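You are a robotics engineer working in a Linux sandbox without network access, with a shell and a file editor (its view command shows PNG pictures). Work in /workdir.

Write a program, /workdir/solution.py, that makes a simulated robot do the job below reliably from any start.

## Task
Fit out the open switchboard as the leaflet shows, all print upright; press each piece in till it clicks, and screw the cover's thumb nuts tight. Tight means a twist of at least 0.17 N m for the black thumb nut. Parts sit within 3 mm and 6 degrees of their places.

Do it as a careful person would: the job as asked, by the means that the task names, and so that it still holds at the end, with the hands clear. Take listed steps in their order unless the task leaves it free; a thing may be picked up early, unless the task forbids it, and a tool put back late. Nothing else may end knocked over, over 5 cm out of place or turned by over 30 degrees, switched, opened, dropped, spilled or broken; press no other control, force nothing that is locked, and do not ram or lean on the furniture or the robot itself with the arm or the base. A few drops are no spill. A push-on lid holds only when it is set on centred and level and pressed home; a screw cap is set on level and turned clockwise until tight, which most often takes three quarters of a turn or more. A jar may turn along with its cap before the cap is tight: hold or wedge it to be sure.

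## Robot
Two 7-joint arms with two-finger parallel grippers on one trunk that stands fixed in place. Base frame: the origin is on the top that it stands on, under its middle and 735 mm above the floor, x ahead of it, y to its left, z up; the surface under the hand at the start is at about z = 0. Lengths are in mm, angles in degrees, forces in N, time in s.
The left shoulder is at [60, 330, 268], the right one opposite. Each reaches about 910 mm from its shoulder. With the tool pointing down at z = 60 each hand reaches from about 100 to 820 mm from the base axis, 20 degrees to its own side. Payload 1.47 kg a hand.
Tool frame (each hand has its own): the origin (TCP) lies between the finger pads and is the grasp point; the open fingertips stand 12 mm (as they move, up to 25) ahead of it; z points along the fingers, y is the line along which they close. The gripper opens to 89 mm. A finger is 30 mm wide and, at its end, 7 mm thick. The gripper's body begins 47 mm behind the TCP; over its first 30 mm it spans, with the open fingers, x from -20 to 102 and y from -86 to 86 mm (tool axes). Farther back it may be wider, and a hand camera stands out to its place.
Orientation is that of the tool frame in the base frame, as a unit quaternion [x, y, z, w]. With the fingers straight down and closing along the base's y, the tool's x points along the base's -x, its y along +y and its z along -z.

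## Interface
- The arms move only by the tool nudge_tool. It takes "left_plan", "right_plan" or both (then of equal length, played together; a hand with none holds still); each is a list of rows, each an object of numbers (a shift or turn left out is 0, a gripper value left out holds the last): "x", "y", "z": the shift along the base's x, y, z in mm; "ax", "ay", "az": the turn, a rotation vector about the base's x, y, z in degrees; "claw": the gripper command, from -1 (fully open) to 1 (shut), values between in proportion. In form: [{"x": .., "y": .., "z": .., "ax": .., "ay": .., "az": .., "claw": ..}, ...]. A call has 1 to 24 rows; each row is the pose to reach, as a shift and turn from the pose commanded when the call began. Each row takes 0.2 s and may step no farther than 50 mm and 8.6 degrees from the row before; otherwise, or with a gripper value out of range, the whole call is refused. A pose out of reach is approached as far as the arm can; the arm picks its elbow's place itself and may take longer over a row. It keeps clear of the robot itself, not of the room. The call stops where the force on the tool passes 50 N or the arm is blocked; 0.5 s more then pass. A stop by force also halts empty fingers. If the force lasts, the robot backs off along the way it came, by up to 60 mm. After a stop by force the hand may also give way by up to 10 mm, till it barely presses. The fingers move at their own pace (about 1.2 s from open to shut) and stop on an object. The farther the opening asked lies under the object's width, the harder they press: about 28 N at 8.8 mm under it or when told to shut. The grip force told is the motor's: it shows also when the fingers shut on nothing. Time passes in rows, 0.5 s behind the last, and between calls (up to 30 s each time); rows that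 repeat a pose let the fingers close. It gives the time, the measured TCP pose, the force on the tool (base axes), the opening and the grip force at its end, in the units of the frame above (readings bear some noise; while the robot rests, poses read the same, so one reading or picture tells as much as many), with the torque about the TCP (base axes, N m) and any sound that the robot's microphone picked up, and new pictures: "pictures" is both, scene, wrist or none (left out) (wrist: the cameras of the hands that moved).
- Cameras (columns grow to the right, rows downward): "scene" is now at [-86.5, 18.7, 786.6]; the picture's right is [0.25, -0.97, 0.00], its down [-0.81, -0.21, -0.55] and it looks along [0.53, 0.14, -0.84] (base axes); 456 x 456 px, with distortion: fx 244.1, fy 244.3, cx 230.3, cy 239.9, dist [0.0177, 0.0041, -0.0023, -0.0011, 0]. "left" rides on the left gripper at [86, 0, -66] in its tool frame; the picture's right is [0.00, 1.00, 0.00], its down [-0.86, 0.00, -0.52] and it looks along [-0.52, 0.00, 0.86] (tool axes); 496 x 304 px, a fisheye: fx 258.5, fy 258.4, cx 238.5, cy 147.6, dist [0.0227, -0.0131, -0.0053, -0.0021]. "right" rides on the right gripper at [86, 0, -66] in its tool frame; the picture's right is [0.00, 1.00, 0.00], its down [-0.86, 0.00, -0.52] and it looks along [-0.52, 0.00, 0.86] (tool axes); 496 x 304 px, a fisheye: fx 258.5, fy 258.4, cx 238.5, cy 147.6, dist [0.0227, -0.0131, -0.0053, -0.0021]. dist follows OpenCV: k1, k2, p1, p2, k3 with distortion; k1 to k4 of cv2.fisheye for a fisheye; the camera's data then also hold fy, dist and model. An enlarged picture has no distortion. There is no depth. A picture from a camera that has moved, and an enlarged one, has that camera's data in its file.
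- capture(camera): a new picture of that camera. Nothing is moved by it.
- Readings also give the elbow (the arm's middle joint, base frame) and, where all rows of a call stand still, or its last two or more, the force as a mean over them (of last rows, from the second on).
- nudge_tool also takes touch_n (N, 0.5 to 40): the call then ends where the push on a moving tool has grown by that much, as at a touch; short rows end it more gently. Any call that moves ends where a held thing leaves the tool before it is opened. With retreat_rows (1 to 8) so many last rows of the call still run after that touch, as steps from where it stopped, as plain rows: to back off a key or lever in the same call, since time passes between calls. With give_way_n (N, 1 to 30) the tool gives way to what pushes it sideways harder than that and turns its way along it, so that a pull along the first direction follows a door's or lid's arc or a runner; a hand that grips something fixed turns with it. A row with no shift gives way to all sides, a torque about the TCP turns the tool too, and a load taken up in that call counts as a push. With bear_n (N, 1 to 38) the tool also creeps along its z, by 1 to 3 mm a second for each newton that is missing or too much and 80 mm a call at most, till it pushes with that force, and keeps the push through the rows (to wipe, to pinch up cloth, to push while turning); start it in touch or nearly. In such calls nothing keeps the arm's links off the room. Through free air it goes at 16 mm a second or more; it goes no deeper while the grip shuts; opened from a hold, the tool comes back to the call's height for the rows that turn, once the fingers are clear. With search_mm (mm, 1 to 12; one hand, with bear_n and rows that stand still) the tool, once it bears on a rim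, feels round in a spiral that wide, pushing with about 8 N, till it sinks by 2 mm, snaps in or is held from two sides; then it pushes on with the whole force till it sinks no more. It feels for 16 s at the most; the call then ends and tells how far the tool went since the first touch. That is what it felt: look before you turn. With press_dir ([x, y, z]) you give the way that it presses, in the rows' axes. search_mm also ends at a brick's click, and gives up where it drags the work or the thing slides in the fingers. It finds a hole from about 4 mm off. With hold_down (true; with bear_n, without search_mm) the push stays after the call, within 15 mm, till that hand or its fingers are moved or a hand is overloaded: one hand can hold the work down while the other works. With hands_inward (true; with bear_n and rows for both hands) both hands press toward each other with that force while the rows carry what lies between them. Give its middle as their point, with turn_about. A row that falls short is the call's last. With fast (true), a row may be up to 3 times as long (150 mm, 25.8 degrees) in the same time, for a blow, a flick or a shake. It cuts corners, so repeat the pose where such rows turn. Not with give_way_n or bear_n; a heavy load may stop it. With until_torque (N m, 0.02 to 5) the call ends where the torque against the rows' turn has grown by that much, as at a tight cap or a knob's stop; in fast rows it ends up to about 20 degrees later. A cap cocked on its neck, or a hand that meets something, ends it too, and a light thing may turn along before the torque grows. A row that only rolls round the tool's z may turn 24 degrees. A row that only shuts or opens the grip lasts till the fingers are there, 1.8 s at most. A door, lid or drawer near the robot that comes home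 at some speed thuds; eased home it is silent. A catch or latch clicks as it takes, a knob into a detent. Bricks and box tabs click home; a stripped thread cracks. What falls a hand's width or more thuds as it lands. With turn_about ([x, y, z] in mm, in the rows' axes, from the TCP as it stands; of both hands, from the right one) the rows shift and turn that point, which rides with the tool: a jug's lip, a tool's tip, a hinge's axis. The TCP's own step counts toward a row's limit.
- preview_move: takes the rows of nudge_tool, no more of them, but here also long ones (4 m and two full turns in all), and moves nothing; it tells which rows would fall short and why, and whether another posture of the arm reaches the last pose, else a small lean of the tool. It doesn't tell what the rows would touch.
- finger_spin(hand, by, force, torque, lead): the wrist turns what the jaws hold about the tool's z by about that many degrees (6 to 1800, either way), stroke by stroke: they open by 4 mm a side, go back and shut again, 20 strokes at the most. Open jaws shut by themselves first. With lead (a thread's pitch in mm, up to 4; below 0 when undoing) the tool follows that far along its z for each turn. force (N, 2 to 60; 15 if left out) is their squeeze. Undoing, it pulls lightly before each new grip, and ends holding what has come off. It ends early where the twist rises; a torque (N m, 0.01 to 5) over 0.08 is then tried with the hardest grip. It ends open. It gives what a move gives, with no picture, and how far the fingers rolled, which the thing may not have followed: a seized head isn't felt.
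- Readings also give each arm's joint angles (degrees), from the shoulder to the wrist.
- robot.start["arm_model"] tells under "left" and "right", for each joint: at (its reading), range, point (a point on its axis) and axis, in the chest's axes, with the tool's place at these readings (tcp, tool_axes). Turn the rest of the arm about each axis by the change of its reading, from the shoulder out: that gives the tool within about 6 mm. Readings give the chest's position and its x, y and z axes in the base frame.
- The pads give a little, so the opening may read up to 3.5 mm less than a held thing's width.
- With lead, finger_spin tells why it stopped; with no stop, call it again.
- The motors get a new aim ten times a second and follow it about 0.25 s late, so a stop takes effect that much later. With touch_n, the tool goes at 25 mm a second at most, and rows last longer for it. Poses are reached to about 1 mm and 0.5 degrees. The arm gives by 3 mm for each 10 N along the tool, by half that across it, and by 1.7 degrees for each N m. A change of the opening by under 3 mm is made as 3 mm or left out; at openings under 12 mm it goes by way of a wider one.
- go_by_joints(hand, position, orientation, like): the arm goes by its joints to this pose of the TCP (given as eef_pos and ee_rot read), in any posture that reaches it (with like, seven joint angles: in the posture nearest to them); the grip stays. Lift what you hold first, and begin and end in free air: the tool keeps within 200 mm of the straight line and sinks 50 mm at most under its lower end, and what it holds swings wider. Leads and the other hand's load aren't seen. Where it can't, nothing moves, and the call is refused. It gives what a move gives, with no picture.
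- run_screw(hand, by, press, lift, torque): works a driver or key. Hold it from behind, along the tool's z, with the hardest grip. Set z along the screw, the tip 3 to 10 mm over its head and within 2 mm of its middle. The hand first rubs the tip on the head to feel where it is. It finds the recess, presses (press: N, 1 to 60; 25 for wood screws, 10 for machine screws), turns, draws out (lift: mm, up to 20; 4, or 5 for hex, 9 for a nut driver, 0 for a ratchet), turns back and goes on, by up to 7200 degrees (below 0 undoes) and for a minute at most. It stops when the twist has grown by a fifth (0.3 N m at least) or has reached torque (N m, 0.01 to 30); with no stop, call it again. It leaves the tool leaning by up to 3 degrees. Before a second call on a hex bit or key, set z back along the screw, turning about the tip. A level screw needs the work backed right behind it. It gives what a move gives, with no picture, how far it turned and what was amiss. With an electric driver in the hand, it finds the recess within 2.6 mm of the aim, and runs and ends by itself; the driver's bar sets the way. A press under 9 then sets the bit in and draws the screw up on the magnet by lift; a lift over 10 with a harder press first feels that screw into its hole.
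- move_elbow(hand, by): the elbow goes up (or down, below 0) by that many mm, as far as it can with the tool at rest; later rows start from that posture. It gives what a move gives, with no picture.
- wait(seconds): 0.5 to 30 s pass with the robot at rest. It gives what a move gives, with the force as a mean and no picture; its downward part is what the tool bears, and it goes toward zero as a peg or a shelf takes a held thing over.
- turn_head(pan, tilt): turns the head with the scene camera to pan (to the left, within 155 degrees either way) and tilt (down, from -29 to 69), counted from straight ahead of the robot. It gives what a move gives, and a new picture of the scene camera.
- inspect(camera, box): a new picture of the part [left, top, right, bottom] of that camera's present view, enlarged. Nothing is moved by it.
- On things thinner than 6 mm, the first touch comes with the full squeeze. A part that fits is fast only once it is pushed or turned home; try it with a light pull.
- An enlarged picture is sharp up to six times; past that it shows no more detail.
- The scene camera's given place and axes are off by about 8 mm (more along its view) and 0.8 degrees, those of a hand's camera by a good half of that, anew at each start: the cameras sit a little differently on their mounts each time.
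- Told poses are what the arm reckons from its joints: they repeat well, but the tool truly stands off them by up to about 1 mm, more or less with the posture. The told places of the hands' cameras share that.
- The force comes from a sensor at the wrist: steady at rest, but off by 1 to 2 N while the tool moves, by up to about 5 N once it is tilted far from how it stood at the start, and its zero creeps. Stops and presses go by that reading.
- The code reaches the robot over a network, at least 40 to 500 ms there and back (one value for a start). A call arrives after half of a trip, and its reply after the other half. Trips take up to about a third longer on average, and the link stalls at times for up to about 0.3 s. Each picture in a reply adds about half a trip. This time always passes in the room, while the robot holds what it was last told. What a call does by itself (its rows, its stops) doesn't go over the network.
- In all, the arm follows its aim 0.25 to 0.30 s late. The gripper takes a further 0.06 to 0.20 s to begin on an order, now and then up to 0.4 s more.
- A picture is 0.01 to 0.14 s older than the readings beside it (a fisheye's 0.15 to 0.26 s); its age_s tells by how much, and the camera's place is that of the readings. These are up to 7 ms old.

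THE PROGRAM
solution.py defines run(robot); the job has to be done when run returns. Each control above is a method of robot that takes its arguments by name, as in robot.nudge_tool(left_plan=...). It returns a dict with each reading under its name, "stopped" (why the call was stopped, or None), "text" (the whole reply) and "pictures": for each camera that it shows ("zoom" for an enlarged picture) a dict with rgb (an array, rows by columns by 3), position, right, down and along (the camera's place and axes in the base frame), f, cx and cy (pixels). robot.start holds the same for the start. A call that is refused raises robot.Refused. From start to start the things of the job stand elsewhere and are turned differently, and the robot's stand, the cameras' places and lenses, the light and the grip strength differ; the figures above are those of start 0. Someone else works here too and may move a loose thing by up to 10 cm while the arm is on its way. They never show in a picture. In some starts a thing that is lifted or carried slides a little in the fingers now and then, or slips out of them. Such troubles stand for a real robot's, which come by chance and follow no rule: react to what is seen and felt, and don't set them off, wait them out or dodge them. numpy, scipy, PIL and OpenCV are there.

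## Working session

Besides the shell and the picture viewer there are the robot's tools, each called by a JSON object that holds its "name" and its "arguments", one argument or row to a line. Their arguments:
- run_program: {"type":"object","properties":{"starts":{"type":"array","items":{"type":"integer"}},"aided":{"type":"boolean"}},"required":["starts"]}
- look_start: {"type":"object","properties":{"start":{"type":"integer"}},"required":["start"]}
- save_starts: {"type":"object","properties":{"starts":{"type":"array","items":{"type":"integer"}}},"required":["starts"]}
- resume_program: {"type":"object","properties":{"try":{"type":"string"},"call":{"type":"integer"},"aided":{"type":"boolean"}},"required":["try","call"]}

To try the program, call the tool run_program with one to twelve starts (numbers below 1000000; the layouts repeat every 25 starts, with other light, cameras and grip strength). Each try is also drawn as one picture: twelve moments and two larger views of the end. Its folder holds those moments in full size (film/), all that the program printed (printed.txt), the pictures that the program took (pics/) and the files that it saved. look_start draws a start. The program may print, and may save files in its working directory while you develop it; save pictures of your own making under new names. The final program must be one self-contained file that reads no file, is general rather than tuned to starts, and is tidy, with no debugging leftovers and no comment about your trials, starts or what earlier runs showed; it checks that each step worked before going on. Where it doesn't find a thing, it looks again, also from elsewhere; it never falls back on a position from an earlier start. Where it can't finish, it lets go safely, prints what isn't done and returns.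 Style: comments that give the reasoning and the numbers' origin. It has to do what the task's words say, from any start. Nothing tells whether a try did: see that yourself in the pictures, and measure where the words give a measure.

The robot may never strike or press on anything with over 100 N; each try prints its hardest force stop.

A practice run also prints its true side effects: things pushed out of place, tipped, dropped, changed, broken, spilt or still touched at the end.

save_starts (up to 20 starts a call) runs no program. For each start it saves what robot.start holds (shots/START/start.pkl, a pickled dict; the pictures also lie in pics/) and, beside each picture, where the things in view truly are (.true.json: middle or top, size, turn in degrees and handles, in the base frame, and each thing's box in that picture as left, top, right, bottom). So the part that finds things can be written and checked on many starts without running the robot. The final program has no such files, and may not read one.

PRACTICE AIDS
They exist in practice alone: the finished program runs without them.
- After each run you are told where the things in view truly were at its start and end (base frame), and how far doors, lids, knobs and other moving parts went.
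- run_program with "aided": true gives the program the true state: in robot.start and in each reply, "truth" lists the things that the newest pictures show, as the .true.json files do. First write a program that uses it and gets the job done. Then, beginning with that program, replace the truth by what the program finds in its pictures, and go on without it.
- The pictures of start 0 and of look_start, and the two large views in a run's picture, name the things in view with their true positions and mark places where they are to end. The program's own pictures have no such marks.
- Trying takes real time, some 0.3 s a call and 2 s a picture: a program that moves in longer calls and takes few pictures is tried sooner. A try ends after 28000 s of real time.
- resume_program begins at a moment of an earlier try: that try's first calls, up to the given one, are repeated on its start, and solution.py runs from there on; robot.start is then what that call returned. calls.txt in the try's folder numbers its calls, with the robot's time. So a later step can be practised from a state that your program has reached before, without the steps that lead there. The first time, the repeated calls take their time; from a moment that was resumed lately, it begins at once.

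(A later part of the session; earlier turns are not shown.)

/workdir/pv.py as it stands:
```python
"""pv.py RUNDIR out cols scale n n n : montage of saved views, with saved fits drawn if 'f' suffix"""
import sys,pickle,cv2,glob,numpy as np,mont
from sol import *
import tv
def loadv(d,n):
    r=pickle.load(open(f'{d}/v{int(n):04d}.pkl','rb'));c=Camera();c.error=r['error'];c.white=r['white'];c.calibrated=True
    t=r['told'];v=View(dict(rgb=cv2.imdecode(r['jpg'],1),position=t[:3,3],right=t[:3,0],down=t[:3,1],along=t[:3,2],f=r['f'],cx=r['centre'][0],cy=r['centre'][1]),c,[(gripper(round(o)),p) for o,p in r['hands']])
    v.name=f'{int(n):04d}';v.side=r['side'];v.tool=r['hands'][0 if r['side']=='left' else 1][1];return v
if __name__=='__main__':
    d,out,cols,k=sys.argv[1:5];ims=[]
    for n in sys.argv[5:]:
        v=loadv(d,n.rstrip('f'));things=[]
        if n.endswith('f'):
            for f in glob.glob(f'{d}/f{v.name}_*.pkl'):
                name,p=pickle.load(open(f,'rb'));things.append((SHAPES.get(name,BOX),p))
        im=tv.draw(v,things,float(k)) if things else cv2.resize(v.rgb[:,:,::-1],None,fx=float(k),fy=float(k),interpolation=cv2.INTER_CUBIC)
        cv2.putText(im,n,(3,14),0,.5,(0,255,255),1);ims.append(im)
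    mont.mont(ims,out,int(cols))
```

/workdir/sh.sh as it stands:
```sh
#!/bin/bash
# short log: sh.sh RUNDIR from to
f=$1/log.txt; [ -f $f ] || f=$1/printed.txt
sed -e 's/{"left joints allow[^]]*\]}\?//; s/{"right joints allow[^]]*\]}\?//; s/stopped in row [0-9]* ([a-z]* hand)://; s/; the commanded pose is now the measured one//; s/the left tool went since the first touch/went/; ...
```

{"name": "run_program", "arguments": {
  "starts": [14,15,16,17]
}}

```text
start 14: the program ran to its end; ended at 1409 s after 593 calls; force stops 0; side effects: db way0 on the floor; picture: runs/028_start14/film.png
truly, at the start (base frame, mm): grey front cover middle [784.0, 527.0, 11.0], turned 129.0 degrees; cable entry plate middle [477.0, 384.0, 21.0], turned 57.0 degrees; red main switch middle [330.0, 101.0, 38.0], turned 33.0 degrees; black leakage switch middle [287.0, -90.0, 18.0], turned -137.0 degrees; surge protector base middle [142.0, 103.0, 18.0], turned 30.0 degrees; orange surge cartridge middle [183.0, 216.0, 7.0], turned -13.0 degrees; orange surge cartridge middle [360.0, -33.0, 7.0], turned -150.0 degrees; green circuit breaker middle [478.0, 36.0, 38.0], turned 39.0 degrees; green circuit breaker middle [302.0, 212.0, 38.0], turned 45.0 degrees; blue circuit breaker middle [512.0, 78.0, 38.0], turned 37.0 degrees; yellow circuit breaker middle [403.0, 115.0, 38.0], turned 42.0 degrees; blue circuit breaker middle [410.0, 166.0, 38.0], turned 46.0 degrees; yellow circuit breaker middle [320.0, 257.0, 38.0], turned 58.0 degrees; blue neutral bar middle [601.0, 158.0, 5.0], turned -48.0 degrees; green earth bar middle [659.0, 271.0, 5.0], turned -124.0 degrees; black thumb nut middle [693.0, 394.0, 9.0], turned 64.0 degrees
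truly, at the end (base frame, mm): grey front cover middle [784.0, 527.0, 11.0], turned 129.0 degrees; cable entry plate middle [444.0, 432.0, 35.0], turned 45.0 degrees; red main switch middle [432.0, 291.0, 45.0], turned 45.0 degrees; black leakage switch middle [458.0, 316.0, 45.0], turned 45.0 degrees; surge protector base middle [483.0, 342.0, 35.0], turned 45.0 degrees; orange surge cartridge middle [477.0, 336.0, 56.0], turned -135.0 degrees; orange surge cartridge middle [489.0, 348.0, 56.0], turned 45.0 degrees; green circuit breaker middle [1239.0, -339.0, -701.0], turned 13.0 degrees; green circuit breaker middle [503.0, 361.0, 45.0], turned 45.0 degrees; blue circuit breaker middle [515.0, 78.0, 38.0], turned 34.0 degrees; yellow circuit breaker middle [404.0, 114.0, 38.0], turned 42.0 degrees; blue circuit breaker middle [411.0, 166.0, 38.0], turned 46.0 degrees; yellow circuit breaker middle [320.0, 257.0, 38.0], turned 58.0 degrees; blue neutral bar middle [404.0, 353.0, 37.0], turned 45.0 degrees; green earth bar middle [524.0, 473.0, 37.0], turned 45.0 degrees; black thumb nut middle [693.0, 394.0, 9.0], turned 64.0 degrees
fitted 9 troubles 5 drops 4 real 2361

start 15: the program ran to its end; ended at 1651 s after 670 calls; force stops 0; side effects: none; picture: runs/028_start15/film.png
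truly, at the start (base frame, mm): grey front cover middle [692.0, 675.0, 11.0], turned 133.0 degrees; cable entry plate middle [778.0, 377.0, 17.0], turned 140.0 degrees; red main switch middle [281.0, 155.0, 38.0], turned 35.0 degrees; black leakage switch middle [106.0, 227.0, 18.0], turned 131.0 degrees; surge protector base middle [276.0, 21.0, 18.0], turned 78.0 degrees; orange surge cartridge middle [446.0, 4.0, 7.0], turned 135.0 degrees; orange surge cartridge middle [319.0, -125.0, 7.0], turned 12.0 degrees; green circuit breaker middle [366.0, 62.0, 38.0], turned 11.0 degrees; green circuit breaker middle [304.0, 363.0, 38.0], turned 8.0 degrees; blue circuit breaker middle [534.0, 109.0, 38.0], turned 30.0 degrees; yellow circuit breaker middle [392.0, 122.0, 38.0], turned 44.0 degrees; blue circuit breaker middle [421.0, 162.0, 38.0], turned 46.0 degrees; yellow circuit breaker middle [346.0, 257.0, 38.0], turned 34.0 degrees; blue neutral bar middle [605.0, 215.0, 5.0], turned 73.0 degrees; green earth bar middle [674.0, 303.0, 5.0], turned -90.0 degrees; black thumb nut middle [664.0, 513.0, 9.0], turned 5.0 degrees
truly, at the end (base frame, mm): grey front cover middle [692.0, 675.0, 11.0], turned 133.0 degrees; cable entry plate middle [444.0, 432.0, 35.0], turned 45.0 degrees; red main switch middle [432.0, 291.0, 45.0], turned 45.0 degrees; black leakage switch middle [458.0, 316.0, 45.0], turned 45.0 degrees; surge protector base middle [483.0, 342.0, 35.0], turned 45.0 degrees; orange surge cartridge middle [489.0, 348.0, 56.0], turned 45.0 degrees; orange surge cartridge middle [477.0, 336.0, 56.0], turned 44.0 degrees; green circuit breaker middle [332.0, 17.0, 9.0], turned -140.0 degrees; green circuit breaker middle [503.0, 361.0, 45.0],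 turned 45.0 degrees; blue circuit breaker middle [536.0, 108.0, 38.0], turned 29.0 degrees; yellow circuit breaker middle [358.0, 89.0, 17.0], turned 49.0 degrees; blue circuit breaker middle [399.0, 127.0, 21.0], turned 51.0 degrees; yellow circuit breaker middle [331.0, 259.0, 38.0], turned 29.0 degrees; blue neutral bar middle [404.0, 353.0, 37.0], turned 45.0 degrees; green earth bar middle [524.0, 473.0, 37.0], turned -135.0 degrees; black thumb nut middle [664.0, 513.0, 9.0], turned 5.0 degrees
fitted 9 troubles 9 drops 5 real 2960

start 16: the program ran to its end; ended at 1950 s after 789 calls; force stops 0; side effects: none; picture: runs/028_start16/film.png
truly, at the start (base frame, mm): grey front cover middle [696.0, 630.0, 11.0], turned 140.0 degrees; cable entry plate middle [683.0, 340.0, 17.0], turned -128.0 degrees; red main switch middle [92.0, 212.0, 18.0], turned 54.0 degrees; black leakage switch middle [384.0, -24.0, 18.0], turned 133.0 degrees; surge protector base middle [235.0, 269.0, 18.0], turned -176.0 degrees; orange surge cartridge middle [160.0, 159.0, 7.0], turned -126.0 degrees; orange surge cartridge middle [253.0, 110.0, 7.0], turned 61.0 degrees; green circuit breaker middle [344.0, 83.0, 38.0], turned 62.0 degrees; green circuit breaker middle [289.0, 189.0, 38.0], turned 46.0 degrees; blue circuit breaker middle [458.0, 48.0, 38.0], turned 27.0 degrees; yellow circuit breaker middle [390.0, 125.0, 38.0], turned 49.0 degrees; blue circuit breaker middle [435.0, 165.0, 38.0], turned 17.0 degrees; yellow circuit breaker middle [337.0, 224.0, 38.0], turned 42.0 degrees; blue neutral bar middle [635.0, 251.0, 5.0], turned -54.0 degrees; green earth bar middle [584.0, 175.0, 5.0], turned 83.0 degrees; black thumb nut middle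 [708.0, 419.0, 9.0], turned -24.0 degrees
truly, at the end (base frame, mm): grey front cover middle [508.0, 368.0, 64.0], turned 45.0 degrees; cable entry plate middle [444.0, 432.0, 35.0], turned -135.0 degrees; red main switch middle [432.0, 291.0, 45.0], turned 45.0 degrees; black leakage switch middle [458.0, 316.0, 45.0], turned 45.0 degrees; surge protector base middle [483.0, 342.0, 35.0], turned 45.0 degrees; orange surge cartridge middle [477.0, 336.0, 56.0], turned 45.0 degrees; orange surge cartridge middle [489.0, 348.0, 56.0], turned -135.0 degrees; green circuit breaker middle [503.0, 361.0, 45.0], turned 45.0 degrees; green circuit breaker middle [515.0, 374.0, 45.0], turned 45.0 degrees; blue circuit breaker middle [528.0, 387.0, 45.0], turned 45.0 degrees; yellow circuit breaker middle [541.0, 400.0, 45.0], turned 45.0 degrees; blue circuit breaker middle [554.0, 413.0, 45.0], turned 45.0 degrees; yellow circuit breaker middle [567.0, 426.0, 45.0], turned 45.0 degrees; blue neutral bar middle [404.0, 353.0, 37.0], turned 45.0 degrees; green earth bar middle [524.0, 473.0, 37.0], turned -135.0 degrees; black thumb nut middle [374.0, 296.0, 65.0], turned -170.0 degrees
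fitted 16 troubles 15 drops 5 real 2772

start 17: the program ran to its end; ended at 2125 s after 912 calls; force stops 2, the hardest at 65 N; side effects: none; picture: runs/028_start17/film.png
truly, at the start (base frame, mm): grey front cover middle [755.0, 577.0, 11.0], turned 127.0 degrees; cable entry plate middle [577.0, 137.0, 17.0], turned 134.0 degrees; red main switch middle [275.0, 144.0, 38.0], turned 15.0 degrees; black leakage switch middle [409.0, -17.0, 18.0], turned -14.0 degrees; surge protector base middle [161.0, 81.0, 18.0], turned 137.0 degrees; orange surge cartridge middle [323.0, 36.0, 7.0], turned -26.0 degrees; orange surge cartridge middle [75.0, 212.0, 7.0], turned 147.0 degrees; green circuit breaker middle [471.0, 52.0, 38.0], turned 49.0 degrees; green circuit breaker middle [232.0, 263.0, 38.0], turned 25.0 degrees; blue circuit breaker middle [500.0, 99.0, 38.0], turned 69.0 degrees; yellow circuit breaker middle [369.0, 94.0, 38.0], turned 51.0 degrees; blue circuit breaker middle [419.0, 159.0, 38.0], turned 35.0 degrees; yellow circuit breaker middle [305.0, 283.0, 38.0], turned 47.0 degrees; blue neutral bar middle [658.0, 278.0, 5.0], turned -130.0 degrees; green earth bar middle [330.0, -103.0, 5.0], turned 145.0 degrees; black thumb nut middle [619.0, 301.0, 9.0], turned -48.0 degrees
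truly, at the end (base frame, mm): grey front cover middle [508.0, 368.0, 64.0], turned 45.0 degrees; cable entry plate middle [444.0, 432.0, 35.0], turned 45.0 degrees; red main switch middle [432.0, 290.0, 45.0], turned 45.0 degrees; black leakage switch middle [458.0, 316.0, 45.0], turned 45.0 degrees; surge protector base middle [483.0, 342.0, 35.0], turned 45.0 degrees; orange surge cartridge middle [477.0, 336.0, 56.0], turned 45.0 degrees; orange surge cartridge middle [490.0, 348.0, 56.0], turned 45.0 degrees; green circuit breaker middle [503.0, 361.0, 45.0], turned 45.0 degrees; green circuit breaker middle [516.0, 374.0, 45.0], turned 45.0 degrees; blue circuit breaker middle [554.0, 413.0, 45.0], turned 45.0 degrees; yellow circuit breaker middle [541.0, 400.0, 45.0], turned 45.0 degrees; blue circuit breaker middle [528.0, 387.0, 45.0], turned 45.0 degrees; yellow circuit breaker middle [567.0, 426.0, 45.0], turned 45.0 degrees; blue neutral bar middle [404.0, 353.0, 37.0], turned 45.0 degrees; green earth bar middle [524.0, 473.0, 37.0], turned 45.0 degrees; black thumb nut middle [633.0, 445.0, 66.0], turned -119.0 degrees
fitted 16 troubles 15 drops 10 real 3114
```

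```bash
cd /workdir; for s in 14 15 16 17; do echo "== $s snaps $(grep -c snap runs/028_start$s/log.txt)"; ./sh.sh runs/028_start$s 0 9999 170 | grep -E "TROUBLE|FALLEN|DRAG|SURVEY|DROP" | grep -v "has left the fingers\.$"; done
```

```text
== 14 snaps 8
[0] SURVEY
[61] TROUBLE At the blue bar: the fingers stopped at 0.0 mm on the blue bar.
[152] DROP entry plate [467.5 402.6 128. ] in box frame [ -5.2 54.7 128. ]
[164] DRAG entry plate [477.9 387.6 10.4] [-9. 13.2 0. ]
[180] DRAG entry plate [466.7 403.6 10. ] [ 14.1 -14.2 -0. ]
[311] DROP cartridge [340.2 41.5 122.9] in box frame [-350.4 -111. 122.9]
[403] DROP green breaker [525.7 298.6 148.1] in box frame [-37.4 -60.1 148.1]
[415] FALLEN green breaker 0.75 (array([590.7, 405. , 17.5]), array([ 9.9, 1.7, -0.1])) 39s
[439] DROP green breaker [416. 141.9 131.6] in box frame [-225.9 -93.5 131.6]
[451] FALLEN green breaker 0.41 (array([376.1, 333.5, 62.1]), array([-7. , 0.3, -7.1])) 22s
[451] SURVEY
[478] FALLEN green breaker 0.61 (array([766.6, 582.1, 33.8]), array([-3.5, -0.8, -9.4])) 84s
[491] FALLEN green breaker 0.37 (array([594. , 528.1, 54.3]), array([ 4.9, -0. , -8.7])) 22s
[491] SURVEY
[519] FALLEN green breaker 0.55 (array([783.8, 560.9, 34.7]), array([ 3.2, 0. , -9.5])) 78s
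[532] FALLEN green breaker 0.25 (array([754.9, 431.3, 36.5]), array([ -0.2, 0.4, -10. ])) 19s
[532] SURVEY
[560] FALLEN green breaker 0.44 (array([ 20.8, 141.7, 37.9]), array([-0.9, 1.1, -9.9])) 80s
[564] FALLEN green breaker 0.42 (array([ 8.3, 103. , 44.9]), array([ -0.7, -0.2, -10. ])) 8s
[564] SURVEY
[592] FALLEN green breaker 0.63 (array([768.6, 580.5, 35.3]), array([ 3.4, 0.7, -9.4])) 88s
== 15 snaps 8
[0] SURVEY
[94] DROP green bar [600.4 139.7 120.5] in box frame [ -96.3 -224.7 120.5]
[136] TROUBLE At the entry plate: the left hand stopped short: the force on the tool changed by as much as was asked; the commanded pose now lies on the row's line, as fa
[149] TROUBLE At the entry plate: the left hand stopped short: the force on the tool changed by as much as was asked; the commanded pose now lies on the row's line, as fa
[177] DROP entry plate [479.9 191.5 130.4] in box frame [-144.8 -102.8 130.4]
[223] DROP main switch [354.6 212.2 154.2] in box frame [-218.7 0.5 154.2]
[235] FALLEN main switch 0.81 (array([260.9, 107.1, 40.3]), array([ -0., -10., 0.])) 32s
[252] TROUBLE At the main switch: the main switch sits badly in the fingers.
[291] DROP leakage switch [435.1 268.2 137.3] in box frame [-122.2 -16.9 137.3]
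[303] FALLEN leakage switch 0.77 (array([407. , 181.9, 31.7]), array([ 9.4, -0.4, 3.5])) 28s
[303] FALLEN green breaker 0.56 (array([358.7, 89.9, 20.1]), array([9.5, 0.2, 3. ])) 35s
[303] FALLEN blue breaker 0.78 (array([398.9, 125.8, 20.8]), array([9.4, 0. , 3.3])) 31s
[303] FALLEN yellow breaker 0.46 (array([325.1, 463.3, 35.9]), array([ 6.7, 7.3, -0.8])) 30s
[313] FALLEN surge base 0.49 (array([259.6, 11.7, 15.8]), array([10. , 0.2, 0. ])) 35s
[313] FALLEN yellow breaker 0.45 (array([386.2, 369.3, 39.2]), array([6.8, 7.3, 0.1])) 32s
[324] FALLEN yellow breaker 0.42 (array([428.5, 196.1, 61. ]), array([-6.8, 7.4, 0. ])) 17s
[334] FALLEN yellow breaker 0.00 None 28s
[344] FALLEN yellow breaker 0.51 (array([269.4, 485.3, 42.4]), array([-0.9, 7.4, -6.7])) 29s
[354] FALLEN yellow breaker 0.00 None 24s
[423] DROP cartridge [442.8 232.6 128.8] in box frame [-141.9 -47.5 128.8]
[435] FALLEN cartridge 0.81 (array([470.3, 228.5, 28.7]), array([ 4.8, -0. , 8.8])) 18s
[470] TROUBLE At the cartridge: the left hand stopped short: the force on the tool changed by as much as was asked; the commanded pose now lies on the row's line, as far 
[539] SURVEY
[566] FALLEN green breaker 0.32 (array([697.2, 692.1, 44.6]), array([ 4. , -0.1, -9.2])) 83s
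[574] FALLEN green breaker 0.19 (array([569.1, 534.9, 66.7]), array([-6.5, 0.3, -7.6])) 22s
[574] SURVEY
[602] FALLEN green breaker 0.44 (array([691.2, 704.2, 36.1]), array([ 3.7, 0.1, -9.3])) 87s
[608] FALLEN green breaker 0.23 (array([768.5, 654.7, 39.2]), array([-4.7, -2.3, -8.5])) 18s
[608] SURVEY
[636] FALLEN green breaker 0.33 (array([696.1, 692.7, 38.9]), array([-4.4, 9. , -0.6])) 98s
[642] FALLEN green breaker 0.30 (array([767.9, 653.4, 37.1]), array([-4.3, 0. , -9. ])) 20s
[642] SURVEY
[670] FALLEN green breaker 0.66 (array([723.3, 671.3, 34.3]), array([-3.9, -0.2, -9.2])) 93s
== 16 snaps 13
[0] SURVEY
[123] DROP green bar [491.6 344.5 104.2] in box frame [-30. -4.8 104.2]
[196] DROP main switch [260.2 166.3 155.4] in box frame [-319.7 32.6 155.4]
[242] DROP leakage switch [352.5 54.6 133.2] in box frame [-333.3 -111.6 133.2]
[443] DROP blue breaker [405.8 96.7 152.4] in box frame [-265.8 -119.6 152.4]
[547] TROUBLE At the nut: the fingers stopped at 0.0 mm on the nut.
[568] DROP nut [366.7 158.9 126.8] in box frame [-249.5 -47.9 126.8]
[581] FALLEN nut 0.62 (array([154.7, 127.4, 11.3]), array([ 7.9, -1. , 6.1])) 6s
[598] TROUBLE At the nut: the fingers stopped at 14.8 mm on the nut.
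[617] TROUBLE At the nut: the fingers stopped at 14.8 mm on the nut.
[647] TROUBLE At the nut: the fingers stopped at 14.8 mm on the nut.
[666] TROUBLE At the nut: the fingers stopped at 14.8 mm on the nut.
[696] TROUBLE At the nut: the fingers stopped at 14.8 mm on the nut.
[715] TROUBLE At the nut: the fingers stopped at 14.8 mm on the nut.
[745] TROUBLE At the nut: the fingers stopped at 14.8 mm on the nut.
[764] TROUBLE At the nut: the fingers stopped at 14.8 mm on the nut.
== 17 snaps 13
[0] SURVEY
[63] DROP blue bar [262.8 -51.4 129.2] in box frame [-470.4 -122.4 129.2]
[137] DROP entry plate [489.4 387. 131.9] in box frame [ -0.1 27.3 131.9]
[149] FALLEN entry plate 0.70 (array([581.7, 405.7, 15.6]), array([-1.2, 9.7, -1.9])) 46s
[211] DROP leakage switch [357.5 67.9 136.8] in box frame [-319. -105.1 136.8]
[285] DROP cartridge [320.3 93.9 131. ] in box frame [-327. -60.3 131. ]
[373] DROP cartridge [473.2 320.8 130.3] in box frame [-58.3 -8.1 130.3]
[463] DROP green breaker [470.7 241.7 151.4] in box frame [-116.1 -62.2 151.4]
[475] FALLEN green breaker 0.67 (array([449.6, 117.4, 33.5]), array([-0. , 2.9, -9.6])) 34s
[492] TROUBLE At the green breaker: the left hand stopped short: stopped (left hand): the force on the tool passed its limit at 65 N (the readings are from after the stop
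[519] TROUBLE At the green breaker: the green breaker sits badly in the fingers.
[584] DROP blue breaker [371.2 105. 145.4] in box frame [-283.2 -88.5 145.4]
[631] DROP yellow breaker [361.8 152.2 154.2] in box frame [-256.4 -48.5 154.2]
[644] FALLEN yellow breaker 0.76 (array([301.2, 283.7, 29.7]), array([-7.8, -4.9, -3.9])) 19s
[677] DROP cover [706.9 482.8 112.9] in box frame [221.4 -58.9 112.9]
[732] DROP nut [595.1 464.5 119.3] in box frame [129.4 7.3 119.3]
[744] FALLEN nut 0.56 (array([379.8, 305.6, 76.2]), array([-7.9, 0.1, 6.1])) 11s
[757] FALLEN nut 0.39 (array([572.2, 440.3, 67.6]), array([-8.9, -0.5, 4.6])) 12s
[757] SURVEY
[784] FALLEN nut 0.63 (array([333. , 581.3, 10.3]), array([ 6.3, -0.3, 7.8])) 38s
[797] FALLEN nut 0.47 (array([231.4, 827.7, 15.1]), array([ 7.5, 1.7, -6.4])) 12s
[797] SURVEY
[825] FALLEN nut 0.64 (array([111.5, -82.7, 15.2]), array([-9.1, 1.2, 3.9])) 25s
[831] TROUBLE At the nut: the fingers stopped at 9.2 mm on the nut.
[844] FALLEN nut 0.44 (array([ 84.5, -160.6, 16.4]), array([-9.6, 0.1, 2.8])) 6s
[844] SURVEY
[871] FALLEN nut 0.69 (array([-23.3, -43.1, 13.5]), array([-10., 0., -1.])) 29s
[871] TROUBLE At the nut: there is no room to take the nut.
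[878] FALLEN nut 0.43 (array([156.6, 18. , 13.6]), array([-9.2, 0.9, -3.8])) 9s
[878] SURVEY
[905] FALLEN nut 0.61 (array([112. , -78.4, 14.5]), array([-9. , 1.2, 4.2])) 26s
```

```bash
cd /workdir && ./sh.sh runs/028_start14 425 452 200 | cut -c1-220; echo; ./sh.sh runs/028_start17 463 520 260 | grep -v "^\[4[67][0-9]\] t.* go_by"
```

```text
[425] sight green breaker 0.65 col 0.50 tool on piece [ 1. -0.6 0.5] [-0.2 2.8 0.4]
[425] fit aim box 0.61 shift [-0.1 0.4 0.1] turn [ 0. 0. -0.]
[426] t987 l T5 [510.3 368.9 77.3] [ 1.3 0.6 77.3] F [1.6, 0.6, 0.1] o 44.6 g 27.6 TOUCH 
[426] miss [1.1 1.2 4.7] [ 0.3 -0.7 -0. ]
[427] t990 l {'bear_n': 10, 'give_way_n': 2} [511.5 369.1 76.8] [ 2.3 -0.1 76.8] F [-0.3, 1.7, 8.9] o 44.6 g 27.7 
[428] t992 l {'bear_n': 20, 'give_way_n': 2} [509.7 368.7 75.8] [ 0.7 0.9 75.8] F [-2.5, -1.4, 19.5] o 44.6 g 27.5 {'heard': 'snap'}
[429] t994 l {'bear_n': 1, 'give_way_n': 1} [509.4 368.5 75.8] [ 0.4 1. 75.8] F [1.4, 0.2, -2.3] o 44.6 g 26.9 
[430] t996 l {'open': 53.8} [509.5 368.5 75.8] [ 0.4 0.9 75.8] F [-0.3, -0.2, 0.0] o 54.4 g 0.1 
[431] t997 l [510.8 371.6 145.6] [ 3.5 2.2 145.6] F [-0.2, 0.0, 0.0] o 54.0 g 0.0 
[431] PICK green breaker left [590.7 405. 17.5] score 0.59 merit -0.29 w 60.0 o 74.0 z [ 1.5 -1.4 -9.8]
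[432] t1003 go_by_ l [580.9 415.4 133. ] [ 84.1 -16.3 133. ] F [0.1, -0.3, -0.2] o 54.4 g 0.2 
[433] t1004 l {'open': 74.0} [580.9 415.3 133. ] [ 84. -16.4 133. ] F [0.1, -0.2, -0.2] o 74.5 g 0.1 
[435] t1009 l T8 [593.6 402.9 43.9] [ 84.3 -34.2 43.9] F [0.3, -0.1, -0.3] o 74.5 g 0.0 
[435] miss [ 0.1 0.4 -0.3] [-0.1 -0.1 -0.1]
[436] t1011 l {'open': 0.0} [594.1 402.6 45.5] [ 84.4 -34.7 45.5] F [0.3, -0.4, 2.5] o 60.5 g 27.1 
[437] t1013 l [593.3 402.8 141.2] [ 84. -34. 141.2] F [0.1, -0.6, -0.6] o 60.5 g 27.1 
[437] PUTDOWN
[438] sight green breaker 0.90 col 0.98 tool on piece [ 0.1 -0.4 0.3] [-1.2 0.1 1. ]
[439] t1017 go_by_ l [410.8 131.5 155.5] [-236.8 -97.2 155.5] F [0.9, 0.3, -0.4] o 60.5 g 27.3 
[439] DROP green breaker [416. 141.9 131.6] in box frame [-225.9 -93.5 131.6]
[440] t1018 l {'open': 74.0} [410.9 131.7 155.4] [-236.6 -97.1 155.4] F [1.1, 0.4, 0.7] o 73.1 g 0.0 
[440] TROUBLE At the green breaker: the green breaker has left the fingers.
[441] t1019 l [371.5 111.3 208.5] [-278.9 -83.7 208.5] F [1.2, 0.3, 0.5] o 73.1 g 0.0 {'heard': 'thud, thud'}
[441] LOOKAROUND [416.3 142.1 131.5]
[442] t1021 go_by_ l [459.5 161.8 306.7] [-180.9 -110.1 306.7] F [-0.2, -0.1, 0.3] o 73.4 g 0.0 
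[444] t1024 go_by_ l [410.9 189.6 306.9] [-195.7 -56.1 306.9] F [-0.3, -0.4, 0.2] o 73.1 g 0.0 
[446] t1030 go_by_ l [370. 152.1 306.5] [-251.2 -53.8 306.5] F [-0.2, -0.4, 0.3] o 73.1 g 0.1 
[448] t1033 go_by_ l [392.6 100.5 306.9] [-271.6 -106.3 306.9] F [-0.1, -0.4, 0.2] o 73.1 g 0.0 
[450] t1036 go_by_ l [449. 106.8 307.1] [-227.2 -141.6 307.1] F [-0.1, -0.5, 0.0] o 73.4 g 0.0 
[451] check blue breaker 0.81 col 0.96 [ 3.9 -0.5 0. ] [ 0. 0. -3.4]
[451] FALLEN green breaker 0.41 (array([376.1, 333.5, 62.1]), array([-7. , 0.3, -7.1])) 22s
[451] search 23s missing ['green breaker'] cover [785. 528. 11.] [0 0 1] 0.71; blank [408. 25. 8.] [1 0 0] 0.06; nut [781. 311. 8.] [0 0 1] 1.00; blue breaker [516. 78. 37.] [0 0 1] 0.52; blank [252. 
[451] SURVEY
[452] t1063 go_by_ l [683.7 519.6 336.1] [230.5 -15.2 336.1] F [-0.3, -0.5, 0.9] o 73.1 g 0.2 

[463] DROP green breaker [470.7 241.7 151.4] in box frame [-116.1 -62.2 151.4]
[464] t1010 l {'open': 58.8} [482.3 237.6 181.7] [-110.8 -73.3 181.7] F [-0.1, 0.4, -0.7] o 59.2 g 0.1 
[464] TROUBLE At the green breaker: the green breaker has left the fingers.
[465] t1012 l [494.4 211.4 246. ] [-120.8 -100.4 246. ] F [-0.3, 0.1, -0.7] o 59.2 g 0.1 
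[465] LOOKAROUND [470.6 242.9 151.6]
[475] check blue breaker 0.24 col 0.72 [ 0.5 -1.1 -0. ] [-0. 0. -3.1]
[475] check blue breaker 0.12 col 0.73 [ 0.9 -1.3 -0. ] [-0. -0. 2.2]
[475] FALLEN green breaker 0.67 (array([449.6, 117.4, 33.5]), array([-0. , 2.9, -9.6])) 34s
[475] search 37s missing [] cover [754. 577. 11.] [0 0 1] 0.69; nut [521. 192. 8.] [0 0 1] 1.00; nut [619. 301. 8.] [0 0 1] 1.00; blank [607. 199. 8.] [1 0 0] 0.08; yellow breaker [305. 283. 37.] [0 0 1] 1.16; blank [155. 238. 8.] [-1 0 0] 0.09; yellow breaker
[477] sure green breaker 0.15
[477] PICK green breaker right [449.9 117.4 33.5] score 1.58 merit 0.95 w 17.6 o 24.6 z [ 2.3 1.8 -9.6]
[479] t1068 r {'open': 24.6} [422.4 97. 146.4] [-252.6 -130.4 146.4] F [-0.1, 1.4, -0.3] o 24.0 g 0.0 
[481] t1072 r T8 [438.6 107.9 78.7] [-233.4 -134.1 78.7] F [-0.3, 1.0, 0.3] o 24.0 g 0.1 
[481] miss [ 0.2 -0.9 -0.4] [-0.1 -0. -0. ]
[482] t1073 r {'open': 0.0} [438.6 108. 78.8] [-233.3 -134.1 78.8] F [-0.2, 1.2, 0.1] o 17.5 g 28.0 
[483] t1075 r [438.7 108.4 179.8] [-233. -133.8 179.8] F [-0.5, 1.1, -0.8] o 17.5 g 28.1 
[483] HANDOVER
[484] t1080 go_by_ r [360.6 30.6 200.7] [-343.2 -133.6 200.7] F [1.5, -0.1, 2.9] o 17.5 g 27.3 
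[485] t1082 go_by_ l [360.8 200.7 208.7] [-222.8 -13.5 208.7] F [1.3, 0.3, -2.2] o 59.2 g 0.0 
[486] t1083 l {'open': 56.8} [360.7 200.6 208.6] [-222.9 -13.5 208.6] F [1.2, 0.5, -2.0] o 56.5 g 0.0 
[487] sight green breaker 0.84 col 0.93 tool on piece [ 0.3 -0.6 2.2] [ 0.7 0.1 -0.1]
[488] t1088 l T8 [358.3 107.5 208.2] [-290.5 -77.6 208.2] F [1.3, 0.6, -2.2] o 56.5 g 0.1 
[488] miss [-0.9 -0.3 0.2] [ 0.4 -0.2 -0.2]
[489] t1090 l {'open': 0.0} [359. 108.4 208.1] [-289.3 -77.5 208.1] F [3.3, 1.6, -2.0] o 44.8 g 27.2 
[490] t1092 r {'open': 26.6} [360.6 31.3 200.4] [-342.7 -133.1 200.4] F [1.3, -0.4, 3.9] o 26.8 g 0.2 
[491] t1093 r [359.4 -38.8 200.6] [-393.2 -181.8 200.6] F [1.3, 0.2, 3.7] o 26.8 g 0.0 
[491] INSERT green breaker real 1629 cpu 147
[492] t1096 go_by_ l [405.2 249.1 129.1] [-157.2 -10.7 129.1] F [-2.3, -4.0, 9.3] o 44.8 g 27.6 stopped (left hand): the force on the tool passed its limit at 65 N (the readings are from after the stop) 
[492] TROUBLE At the green breaker: the left hand stopped short: stopped (left hand): the force on the tool passed its limit at 65 N (the readings are from after the stop).
[492] INSERT green breaker real 1635 cpu 147
[493] t1098 go_by_ l [411.3 249. 130. ] [-152.9 -15.1 130. ] F [2.1, 0.7, 0.5] o 10.0 g 0.7 stopped (left hand): the force on the tool passed its limit at 65 N (the readings are from after the stop) 
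[493] TROUBLE At the green breaker: the green breaker has left the fingers.
[494] t1099 l [426.6 225.1 192.8] [-159. -42.8 192.8] F [-0.1, 0.0, -0.7] o 0.0 g 14.6 
[494] LOOKAROUND [405.8 251.8 98. ]
[495] t1101 go_by_ l [444.6 280.5 306.1] [-107.1 -16.3 306.1] F [0.2, 0.1, -0.5] o 0.0 g 15.2 
[497] t1104 go_by_ l [391.7 297.1 306.6] [-132.8 32.8 306.6] F [0.3, 0.3, -0.5] o 0.0 g 14.7 
[499] t1110 go_by_ l [358.5 252.7 306.2] [-187.6 24.9 306.2] F [0.2, 0.1, -0.5] o 0.0 g 14.7 
[501] t1113 go_by_ l [391.3 207.2 306.4] [-196.6 -30.5 306.4] F [0.0, 0.4, -0.3] o 0.0 g 15.5 
[503] t1115 go_by_ l [444.4 224.1 306.4] [-147.1 -56.1 306.4] F [0.2, 0.1, -0.8] o 0.0 g 14.8 
[504] search 1s missing [] cover [754. 577. 11.] [0 0 1] 0.69; nut [521. 192. 8.] [0 0 1] 1.00; nut [619. 301. 8.] [0 0 1] 1.00; blank [607. 199. 8.] [1 0 0] 0.08; yellow breaker [304. 283. 37.] [0 0 1] 1.16; blank [154. 238. 8.] [-1 0 0] 0.09; yellow breaker 
[504] PICK green breaker right [304.5 135.4 8.8] score 0.71 merit -0.29 w 60.0 o 74.0 z [ 3.7 -0.5 -9.3]
[505] t1121 go_by_ r [265.7 139.7 132.4] [-333.2 10.6 132.4] F [0.3, 1.6, -0.3] o 26.8 g 0.1 
[506] t1122 r {'open': 74.0} [265.9 139.5 132.4] [-333.2 10.4 132.4] F [0.0, 1.6, -0.1] o 74.0 g 0.0 
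[508] t1128 r T8 [303.6 132.8 35.9] [-311.3 -21. 35.9] F [0.2, 1.4, -0.1] o 74.0 g 0.1 
[508] miss [ 0.2 -0.5 -0. ] [-0. -0.3 0.1]
[509] t1130 r {'open': 0.0} [303.7 132.8 35.9] [-311.2 -21.1 35.9] F [-0.1, 1.9, 0.1] o 60.0 g 27.3 
[510] t1131 r [303.6 132.5 135.8] [-311.5 -21.3 135.8] F [0.3, 1.8, -1.3] o 60.0 g 27.3 
[510] HANDOVER
[510] go_by_joints REFUSED it found no way there; nothing moved
[511] t1135 go_by_ r [294.6 103.7 131.8] [-338.2 -35.3 131.8] F [-0.4, 1.0, -0.6] o 60.0 g 27.0 
[512] t1139 go_by_ r [373.6 63.5 159.6] [-310.8 -119.5 159.6] F [0.1, 0.3, 0.7] o 60.0 g 27.0 
[513] t1141 go_by_ l [360.3 173.9 222.8] [-242.1 -32.1 222.8] F [0.8, 0.0, -0.9] o 0.0 g 14.7 
[514] t1143 l {'open': 56.8} [360.3 173.8 222.9] [-242.2 -32.2 222.9] F [0.7, 0.0, -0.9] o 56.8 g 0.0 
[515] sight green breaker 0.82 col 0.84 tool on piece [ 1. 0.8 -0.7] [ 0.2 -0.6 -0.2]
[516] t1148 l T8 [360.5 109.3 158.7] [-287.6 -77.9 158.7] F [0.2, 0.1, -1.2] o 56.8 g 0.0 
[516] miss [-0.5 -0.4 0. ] [ 0.1 -0.1 -0.3]
[517] t1150 l {'open': 0.0} [361.2 109.9 158.7] [-286.7 -78. 158.7] F [1.8, 0.2, -1.1] o 44.8 g 27.3 
[518] t1151 r {'open': 69.0} [373.7 63.3 159.5] [-310.8 -119.8 159.5] F [0.0, 0.1, 1.5] o 69.2 g 0.1 
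[519] t1152 r [373.4 13.6 208. ] [-346.2 -154.7 208. ] F [-0.6, 0.5, 1.4] o 69.2 g 0.2 
[519] INSERT green breaker real 1714 cpu 149
[519] TROUBLE At the green breaker: the green breaker sits badly in the fingers.
[519] PUTDOWN
[520] sight green breaker 0.90 col 0.95 tool on piece [ 0.3 -0.9 -1.4] [-0.1 -0.7 0.1]
```

```bash
cd /workdir && ./sh.sh runs/028_start15 291 360 900 | grep -E "search|check|FALLEN|LOOK" | cut -c1-700; ./sh.sh runs/028_start15 480 570 900 | grep -E "search|check|FALLEN|LOOK|PICK|sure|INSERT" | cut -c1-500
```

```text
[293] LOOKAROUND [435.2 268.1 137.4]
[303] check blue breaker 0.12 col 0.77 [-1. -1.1 0. ] [-0. 0. 5.8]
[303] check green breaker 0.10 col 0.78 [ 0.5 -0.7 -0. ] [0. 0. 2.6]
[303] check yellow breaker 0.15 col 0.47 [-0.1 0.3 -0. ] [ 0. -0. 2.]
[303] check yellow breaker 0.16 col 0.77 [ 0.1 -0.7 0. ] [-0. -0. -1.5]
[303] check blank 0.11 col 0.53 [-1.6 -1.4 -0. ] [ 0. 0. -0.8]
[303] FALLEN leakage switch 0.77 (array([407. , 181.9, 31.7]), array([ 9.4, -0.4, 3.5])) 28s
[303] FALLEN green breaker 0.56 (array([358.7, 89.9, 20.1]), array([9.5, 0.2, 3. ])) 35s
[303] FALLEN blue breaker 0.78 (array([398.9, 125.8, 20.8]), array([9.4, 0. , 3.3])) 31s
[303] FALLEN yellow breaker 0.46 (array([325.1, 463.3, 35.9]), array([ 6.7, 7.3, -0.8])) 30s
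[303] search 129s missing ['yellow breaker'] cover [693. 674. 11.] [0 0 1] 0.68; cartridge [446. 3. 7.] [-1 0 0] 0.01; cartridge [ 319. -126. 7.] [1 0 0] 0.05; nut [665. 512. 8.] [0 0 1] 1.00; blue breaker [536. 107. 37.] [0 0 1] 0.77; nut [413. 435. 8.] [0 0 1] 1.00; blank [278. 260. 9.] [1 0 0] 0.03; surge base [276. 20. 18.] [1 0 0] 1.00; green breaker [305. 362. 37.] [0 0 1] 1.08; blank [498. 197. 9.] [1 0 0] 0.09; yellow breaker [332. 258. 37.] [0 0 1] 1.27; leakage switch [407. 182. 32.] [1 0 0] 1.04; green breaker [359. 90. 20.] [1 0 0] 0.00; blue breaker [399. 126. 21.] [1 0 0] 0.58
[303] LOOKAROUND [468.7 176.5 8.5]
[313] check surge base 0.10 col 0.86 [ 1.8 -0.9 -0. ] [0. 0. 6.3]
[313] FALLEN surge base 0.49 (array([259.6, 11.7, 15.8]), array([10. , 0.2, 0. ])) 35s
[313] FALLEN yellow breaker 0.45 (array([386.2, 369.3, 39.2]), array([6.8, 7.3, 0.1])) 32s
[313] search 69s missing ['surge base', 'yellow breaker'] cover [693. 674. 11.] [0 0 1] 0.68; cartridge [446. 3. 7.] [-1 0 0] 0.01; cartridge [ 319. -126. 7.] [1 0 0] 0.05; nut [665. 512. 8.] [0 0 1] 1.00; blue breaker [536. 107. 37.] [0 0 1] 0.77; nut [413. 435. 8.] [0 0 1] 1.00; blank [278. 260. 9.] [1 0 0] 0.03; green breaker [305. 362. 37.] [0 0 1] 1.08; blank [498. 197. 9.] [1 0 0] 0.09; yellow breaker [332. 258. 37.] [0 0 1] 1.27; leakage switch [407. 182. 32.] [1 0 0] 1.04; green breaker [359. 90. 20.] [1 0 0] 0.00; blue breaker [399. 126. 21.] [1 0 0] 0.58
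[313] LOOKAROUND [275.9 20. 17.8]
[324] FALLEN yellow breaker 0.42 (array([428.5, 196.1, 61. ]), array([-6.8, 7.4, 0. ])) 17s
[324] search 18s missing ['yellow breaker'] cover [693. 674. 11.] [0 0 1] 0.68; cartridge [446. 3. 7.] [-1 0 0] 0.01; cartridge [ 319. -126. 7.] [1 0 0] 0.05; nut [665. 512. 8.] [0 0 1] 1.00; blue breaker [536. 107. 37.] [0 0 1] 0.77; nut [413. 435. 8.] [0 0 1] 1.00; blank [278. 260. 9.] [1 0 0] 0.03; green breaker [305. 362. 37.] [0 0 1] 1.08; blank [498. 197. 9.] [1 0 0] 0.09; yellow breaker [332. 258. 37.] [0 0 1] 1.27; leakage switch [407. 182. 32.] [1 0 0] 1.04; green breaker [359. 90. 20.] [1 0 0] 0.00; blue breaker [399. 126. 21.] [1 0 0] 0.58; surge base [262. 13. 18.] [1 0 0] 1.00
[324] LOOKAROUND [392.2 121.6 37.2]
[334] FALLEN yellow breaker 0.00 None 28s
[334] search 29s missing ['yellow breaker'] cover [693. 674. 11.] [0 0 1] 0.68; cartridge [446. 3. 7.] [-1 0 0] 0.01; cartridge [ 319. -126. 7.] [1 0 0] 0.05; nut [665. 512. 8.] [0 0 1] 1.00; blue breaker [536. 107. 37.] [0 0 1] 0.77; nut [413. 435. 8.] [0 0 1] 1.00; blank [278. 260. 9.] [1 0 0] 0.03; green breaker [305. 361. 37.] [0 0 1] 1.08; blank [498. 197. 9.] [1 0 0] 0.09; yellow breaker [332. 258. 37.] [0 0 1] 1.27; leakage switch [407. 182. 32.] [1 0 0] 1.04; green breaker [359. 90. 20.] [1 0 0] 0.00; blue breaker [399. 126. 21.] [1 0 0] 0.58; surge base [262. 13. 18.] [1 0 0] 1.00
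[334] LOOKAROUND [347.7 255.2 37.2]
[344] FALLEN yellow breaker 0.51 (array([269.4, 485.3, 42.4]), array([-0.9, 7.4, -6.7])) 29s
[344] search 30s missing ['yellow breaker'] cover [693. 674. 11.] [0 0 1] 0.68; cartridge [446. 3. 7.] [-1 0 0] 0.01; cartridge [ 319. -126. 7.] [1 0 0] 0.05; nut [665. 512. 8.] [0 0 1] 1.00; blue breaker [536. 106. 37.] [0 0 1] 0.77; nut [413. 435. 8.] [0 0 1] 1.00; blank [278. 260. 9.] [1 0 0] 0.03; green breaker [305. 362. 37.] [0 0 1] 1.08; blank [498. 197. 9.] [1 0 0] 0.09; yellow breaker [332. 258. 37.] [0 0 1] 1.27; leakage switch [407. 182. 32.] [1 0 0] 1.04; green breaker [358. 90. 20.] [1 0 0] 0.00; blue breaker [399. 126. 21.] [1 0 0] 0.58; surge base [261. 13. 18.] [1 0 0] 1.00
[344] LOOKAROUND [366. 60.9 37.2]
[354] FALLEN yellow breaker 0.00 None 24s
[354] search 24s missing ['yellow breaker'] cover [693. 674. 11.] [0 0 1] 0.68; cartridge [446. 4. 7.] [-1 0 0] 0.01; cartridge [ 319. -126. 7.] [1 0 0] 0.05; nut [665. 512. 8.] [0 0 1] 1.00; blue breaker [536. 107. 37.] [0 0 1] 0.77; nut [413. 435. 8.] [0 0 1] 1.00; blank [278. 260. 9.] [1 0 0] 0.03; green breaker [305. 362. 37.] [0 0 1] 1.08; blank [498. 198. 9.] [1 0 0] 0.09; yellow breaker [332. 259. 37.] [0 0 1] 1.27; leakage switch [407. 182. 32.] [1 0 0] 1.04; green breaker [359. 90. 20.] [1 0 0] 0.00; blue breaker [399. 126. 21.] [1 0 0] 0.58; surge base [262. 13. 18.] [1 0 0] 1.00
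[481] search 0s missing [] cover [693. 674. 11.] [0 0 1] 0.68; nut [665. 512. 8.] [0 0 1] 1.00; blue breaker [536. 107. 37.] [0 0 1] 0.77; nut [413. 435. 8.] [0 0 1] 1.00; blank [278. 260. 9.] [1 0 0] 0.03; green breaker [305. 362. 37.] [0 0 1] 1.08; blank [498. 198. 8.] [1 0 0] 0.09; yellow breaker [332. 258. 37.] [0 0 1] 1.27; green breaker [359. 89. 17.] [1 0 0] 0.00; blue breaker [400. 126. 21.] [1 0 0] 0.58; yellow breaker [333. 16. 9.] [1 0 0] 0.00; cartridge [470. 228. 29.] [0 0 1] 0.26
[481] PICK cartridge left [470.3 228.4 28.7] score 0.01 merit -0.34 w 38.8 o 45.8 z [-0.9 0.8 -9.9]
[492] PICK cartridge left [252.3 96.4 24.9] score 2.00 merit 1.00 w 38.8 o 52.8 z [ 0. 0. -10.]
[495] check cartridge 0.98 col 0.96 [ 3.6 -1. -0. ] [-0. -0. -0.2]
[498] INSERT cartridge real 2037 cpu 410
[504] t1253 l {'bear_n': 8, 'search_mm': 2} [495.9 355.2 103.4] [-17.6 1.5 103.4] F [-0.1, -0.4, 0.0] o 38.4 g 27.6 SANK {'went': [0.2, 0.5, -5.7]}
[511] sure yellow breaker 1.77
[511] PICK green breaker left [305.1 361.6 37.2] score 1.53 merit 0.53 w 44.8 o 58.8 z [-3.7 -0.5 -9.3]
[523] PICK green breaker left [252.4 96.4 37.2] score 2.00 merit 1.00 w 44.8 o 58.8 z [ 0. 0. -10.]
[529] INSERT green breaker real 2123 cpu 412
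[566] FALLEN green breaker 0.32 (array([697.2, 692.1, 44.6]), array([ 4. , -0.1, -9.2])) 83s
[566] search 86s missing ['green breaker'] cover [693. 674. 11.] [0 0 1] 0.68; nut [665. 512. 8.] [0 0 1] 1.00; blue breaker [536. 107. 37.] [0 0 1] 0.77; nut [413. 435. 8.] [0 0 1] 1.00; blank [278. 260. 9.] [1 0 0] 0.03; blank [499. 197. 8.] [1 0 0] 0.09; yellow breaker [332. 258. 37.] [0 0 1] 1.27; yellow breaker [359. 88. 17.] [1 0 0] 1.77; blue breaker [400. 126. 21.] [1 0 0] 0.58; yellow breaker [333. 16. 9.] [1 0 0] 0.00
[566] LOOKAROUND [697.2 692.1 44.6]
```

```bash
cd /workdir && ls runs/028_start15/v03[01]*; python3 pv.py runs/028_start15 v/a.png 3 0.8 295 297 299 301 303 305
```

```text
runs/028_start15/v0301.pkl
runs/028_start15/v0303.pkl
runs/028_start15/v0305.pkl
runs/028_start15/v0307.pkl
runs/028_start15/v0309.pkl
runs/028_start15/v0311.pkl
runs/028_start15/v0313.pkl
runs/028_start15/v0315.pkl
runs/028_start15/v0317.pkl
```

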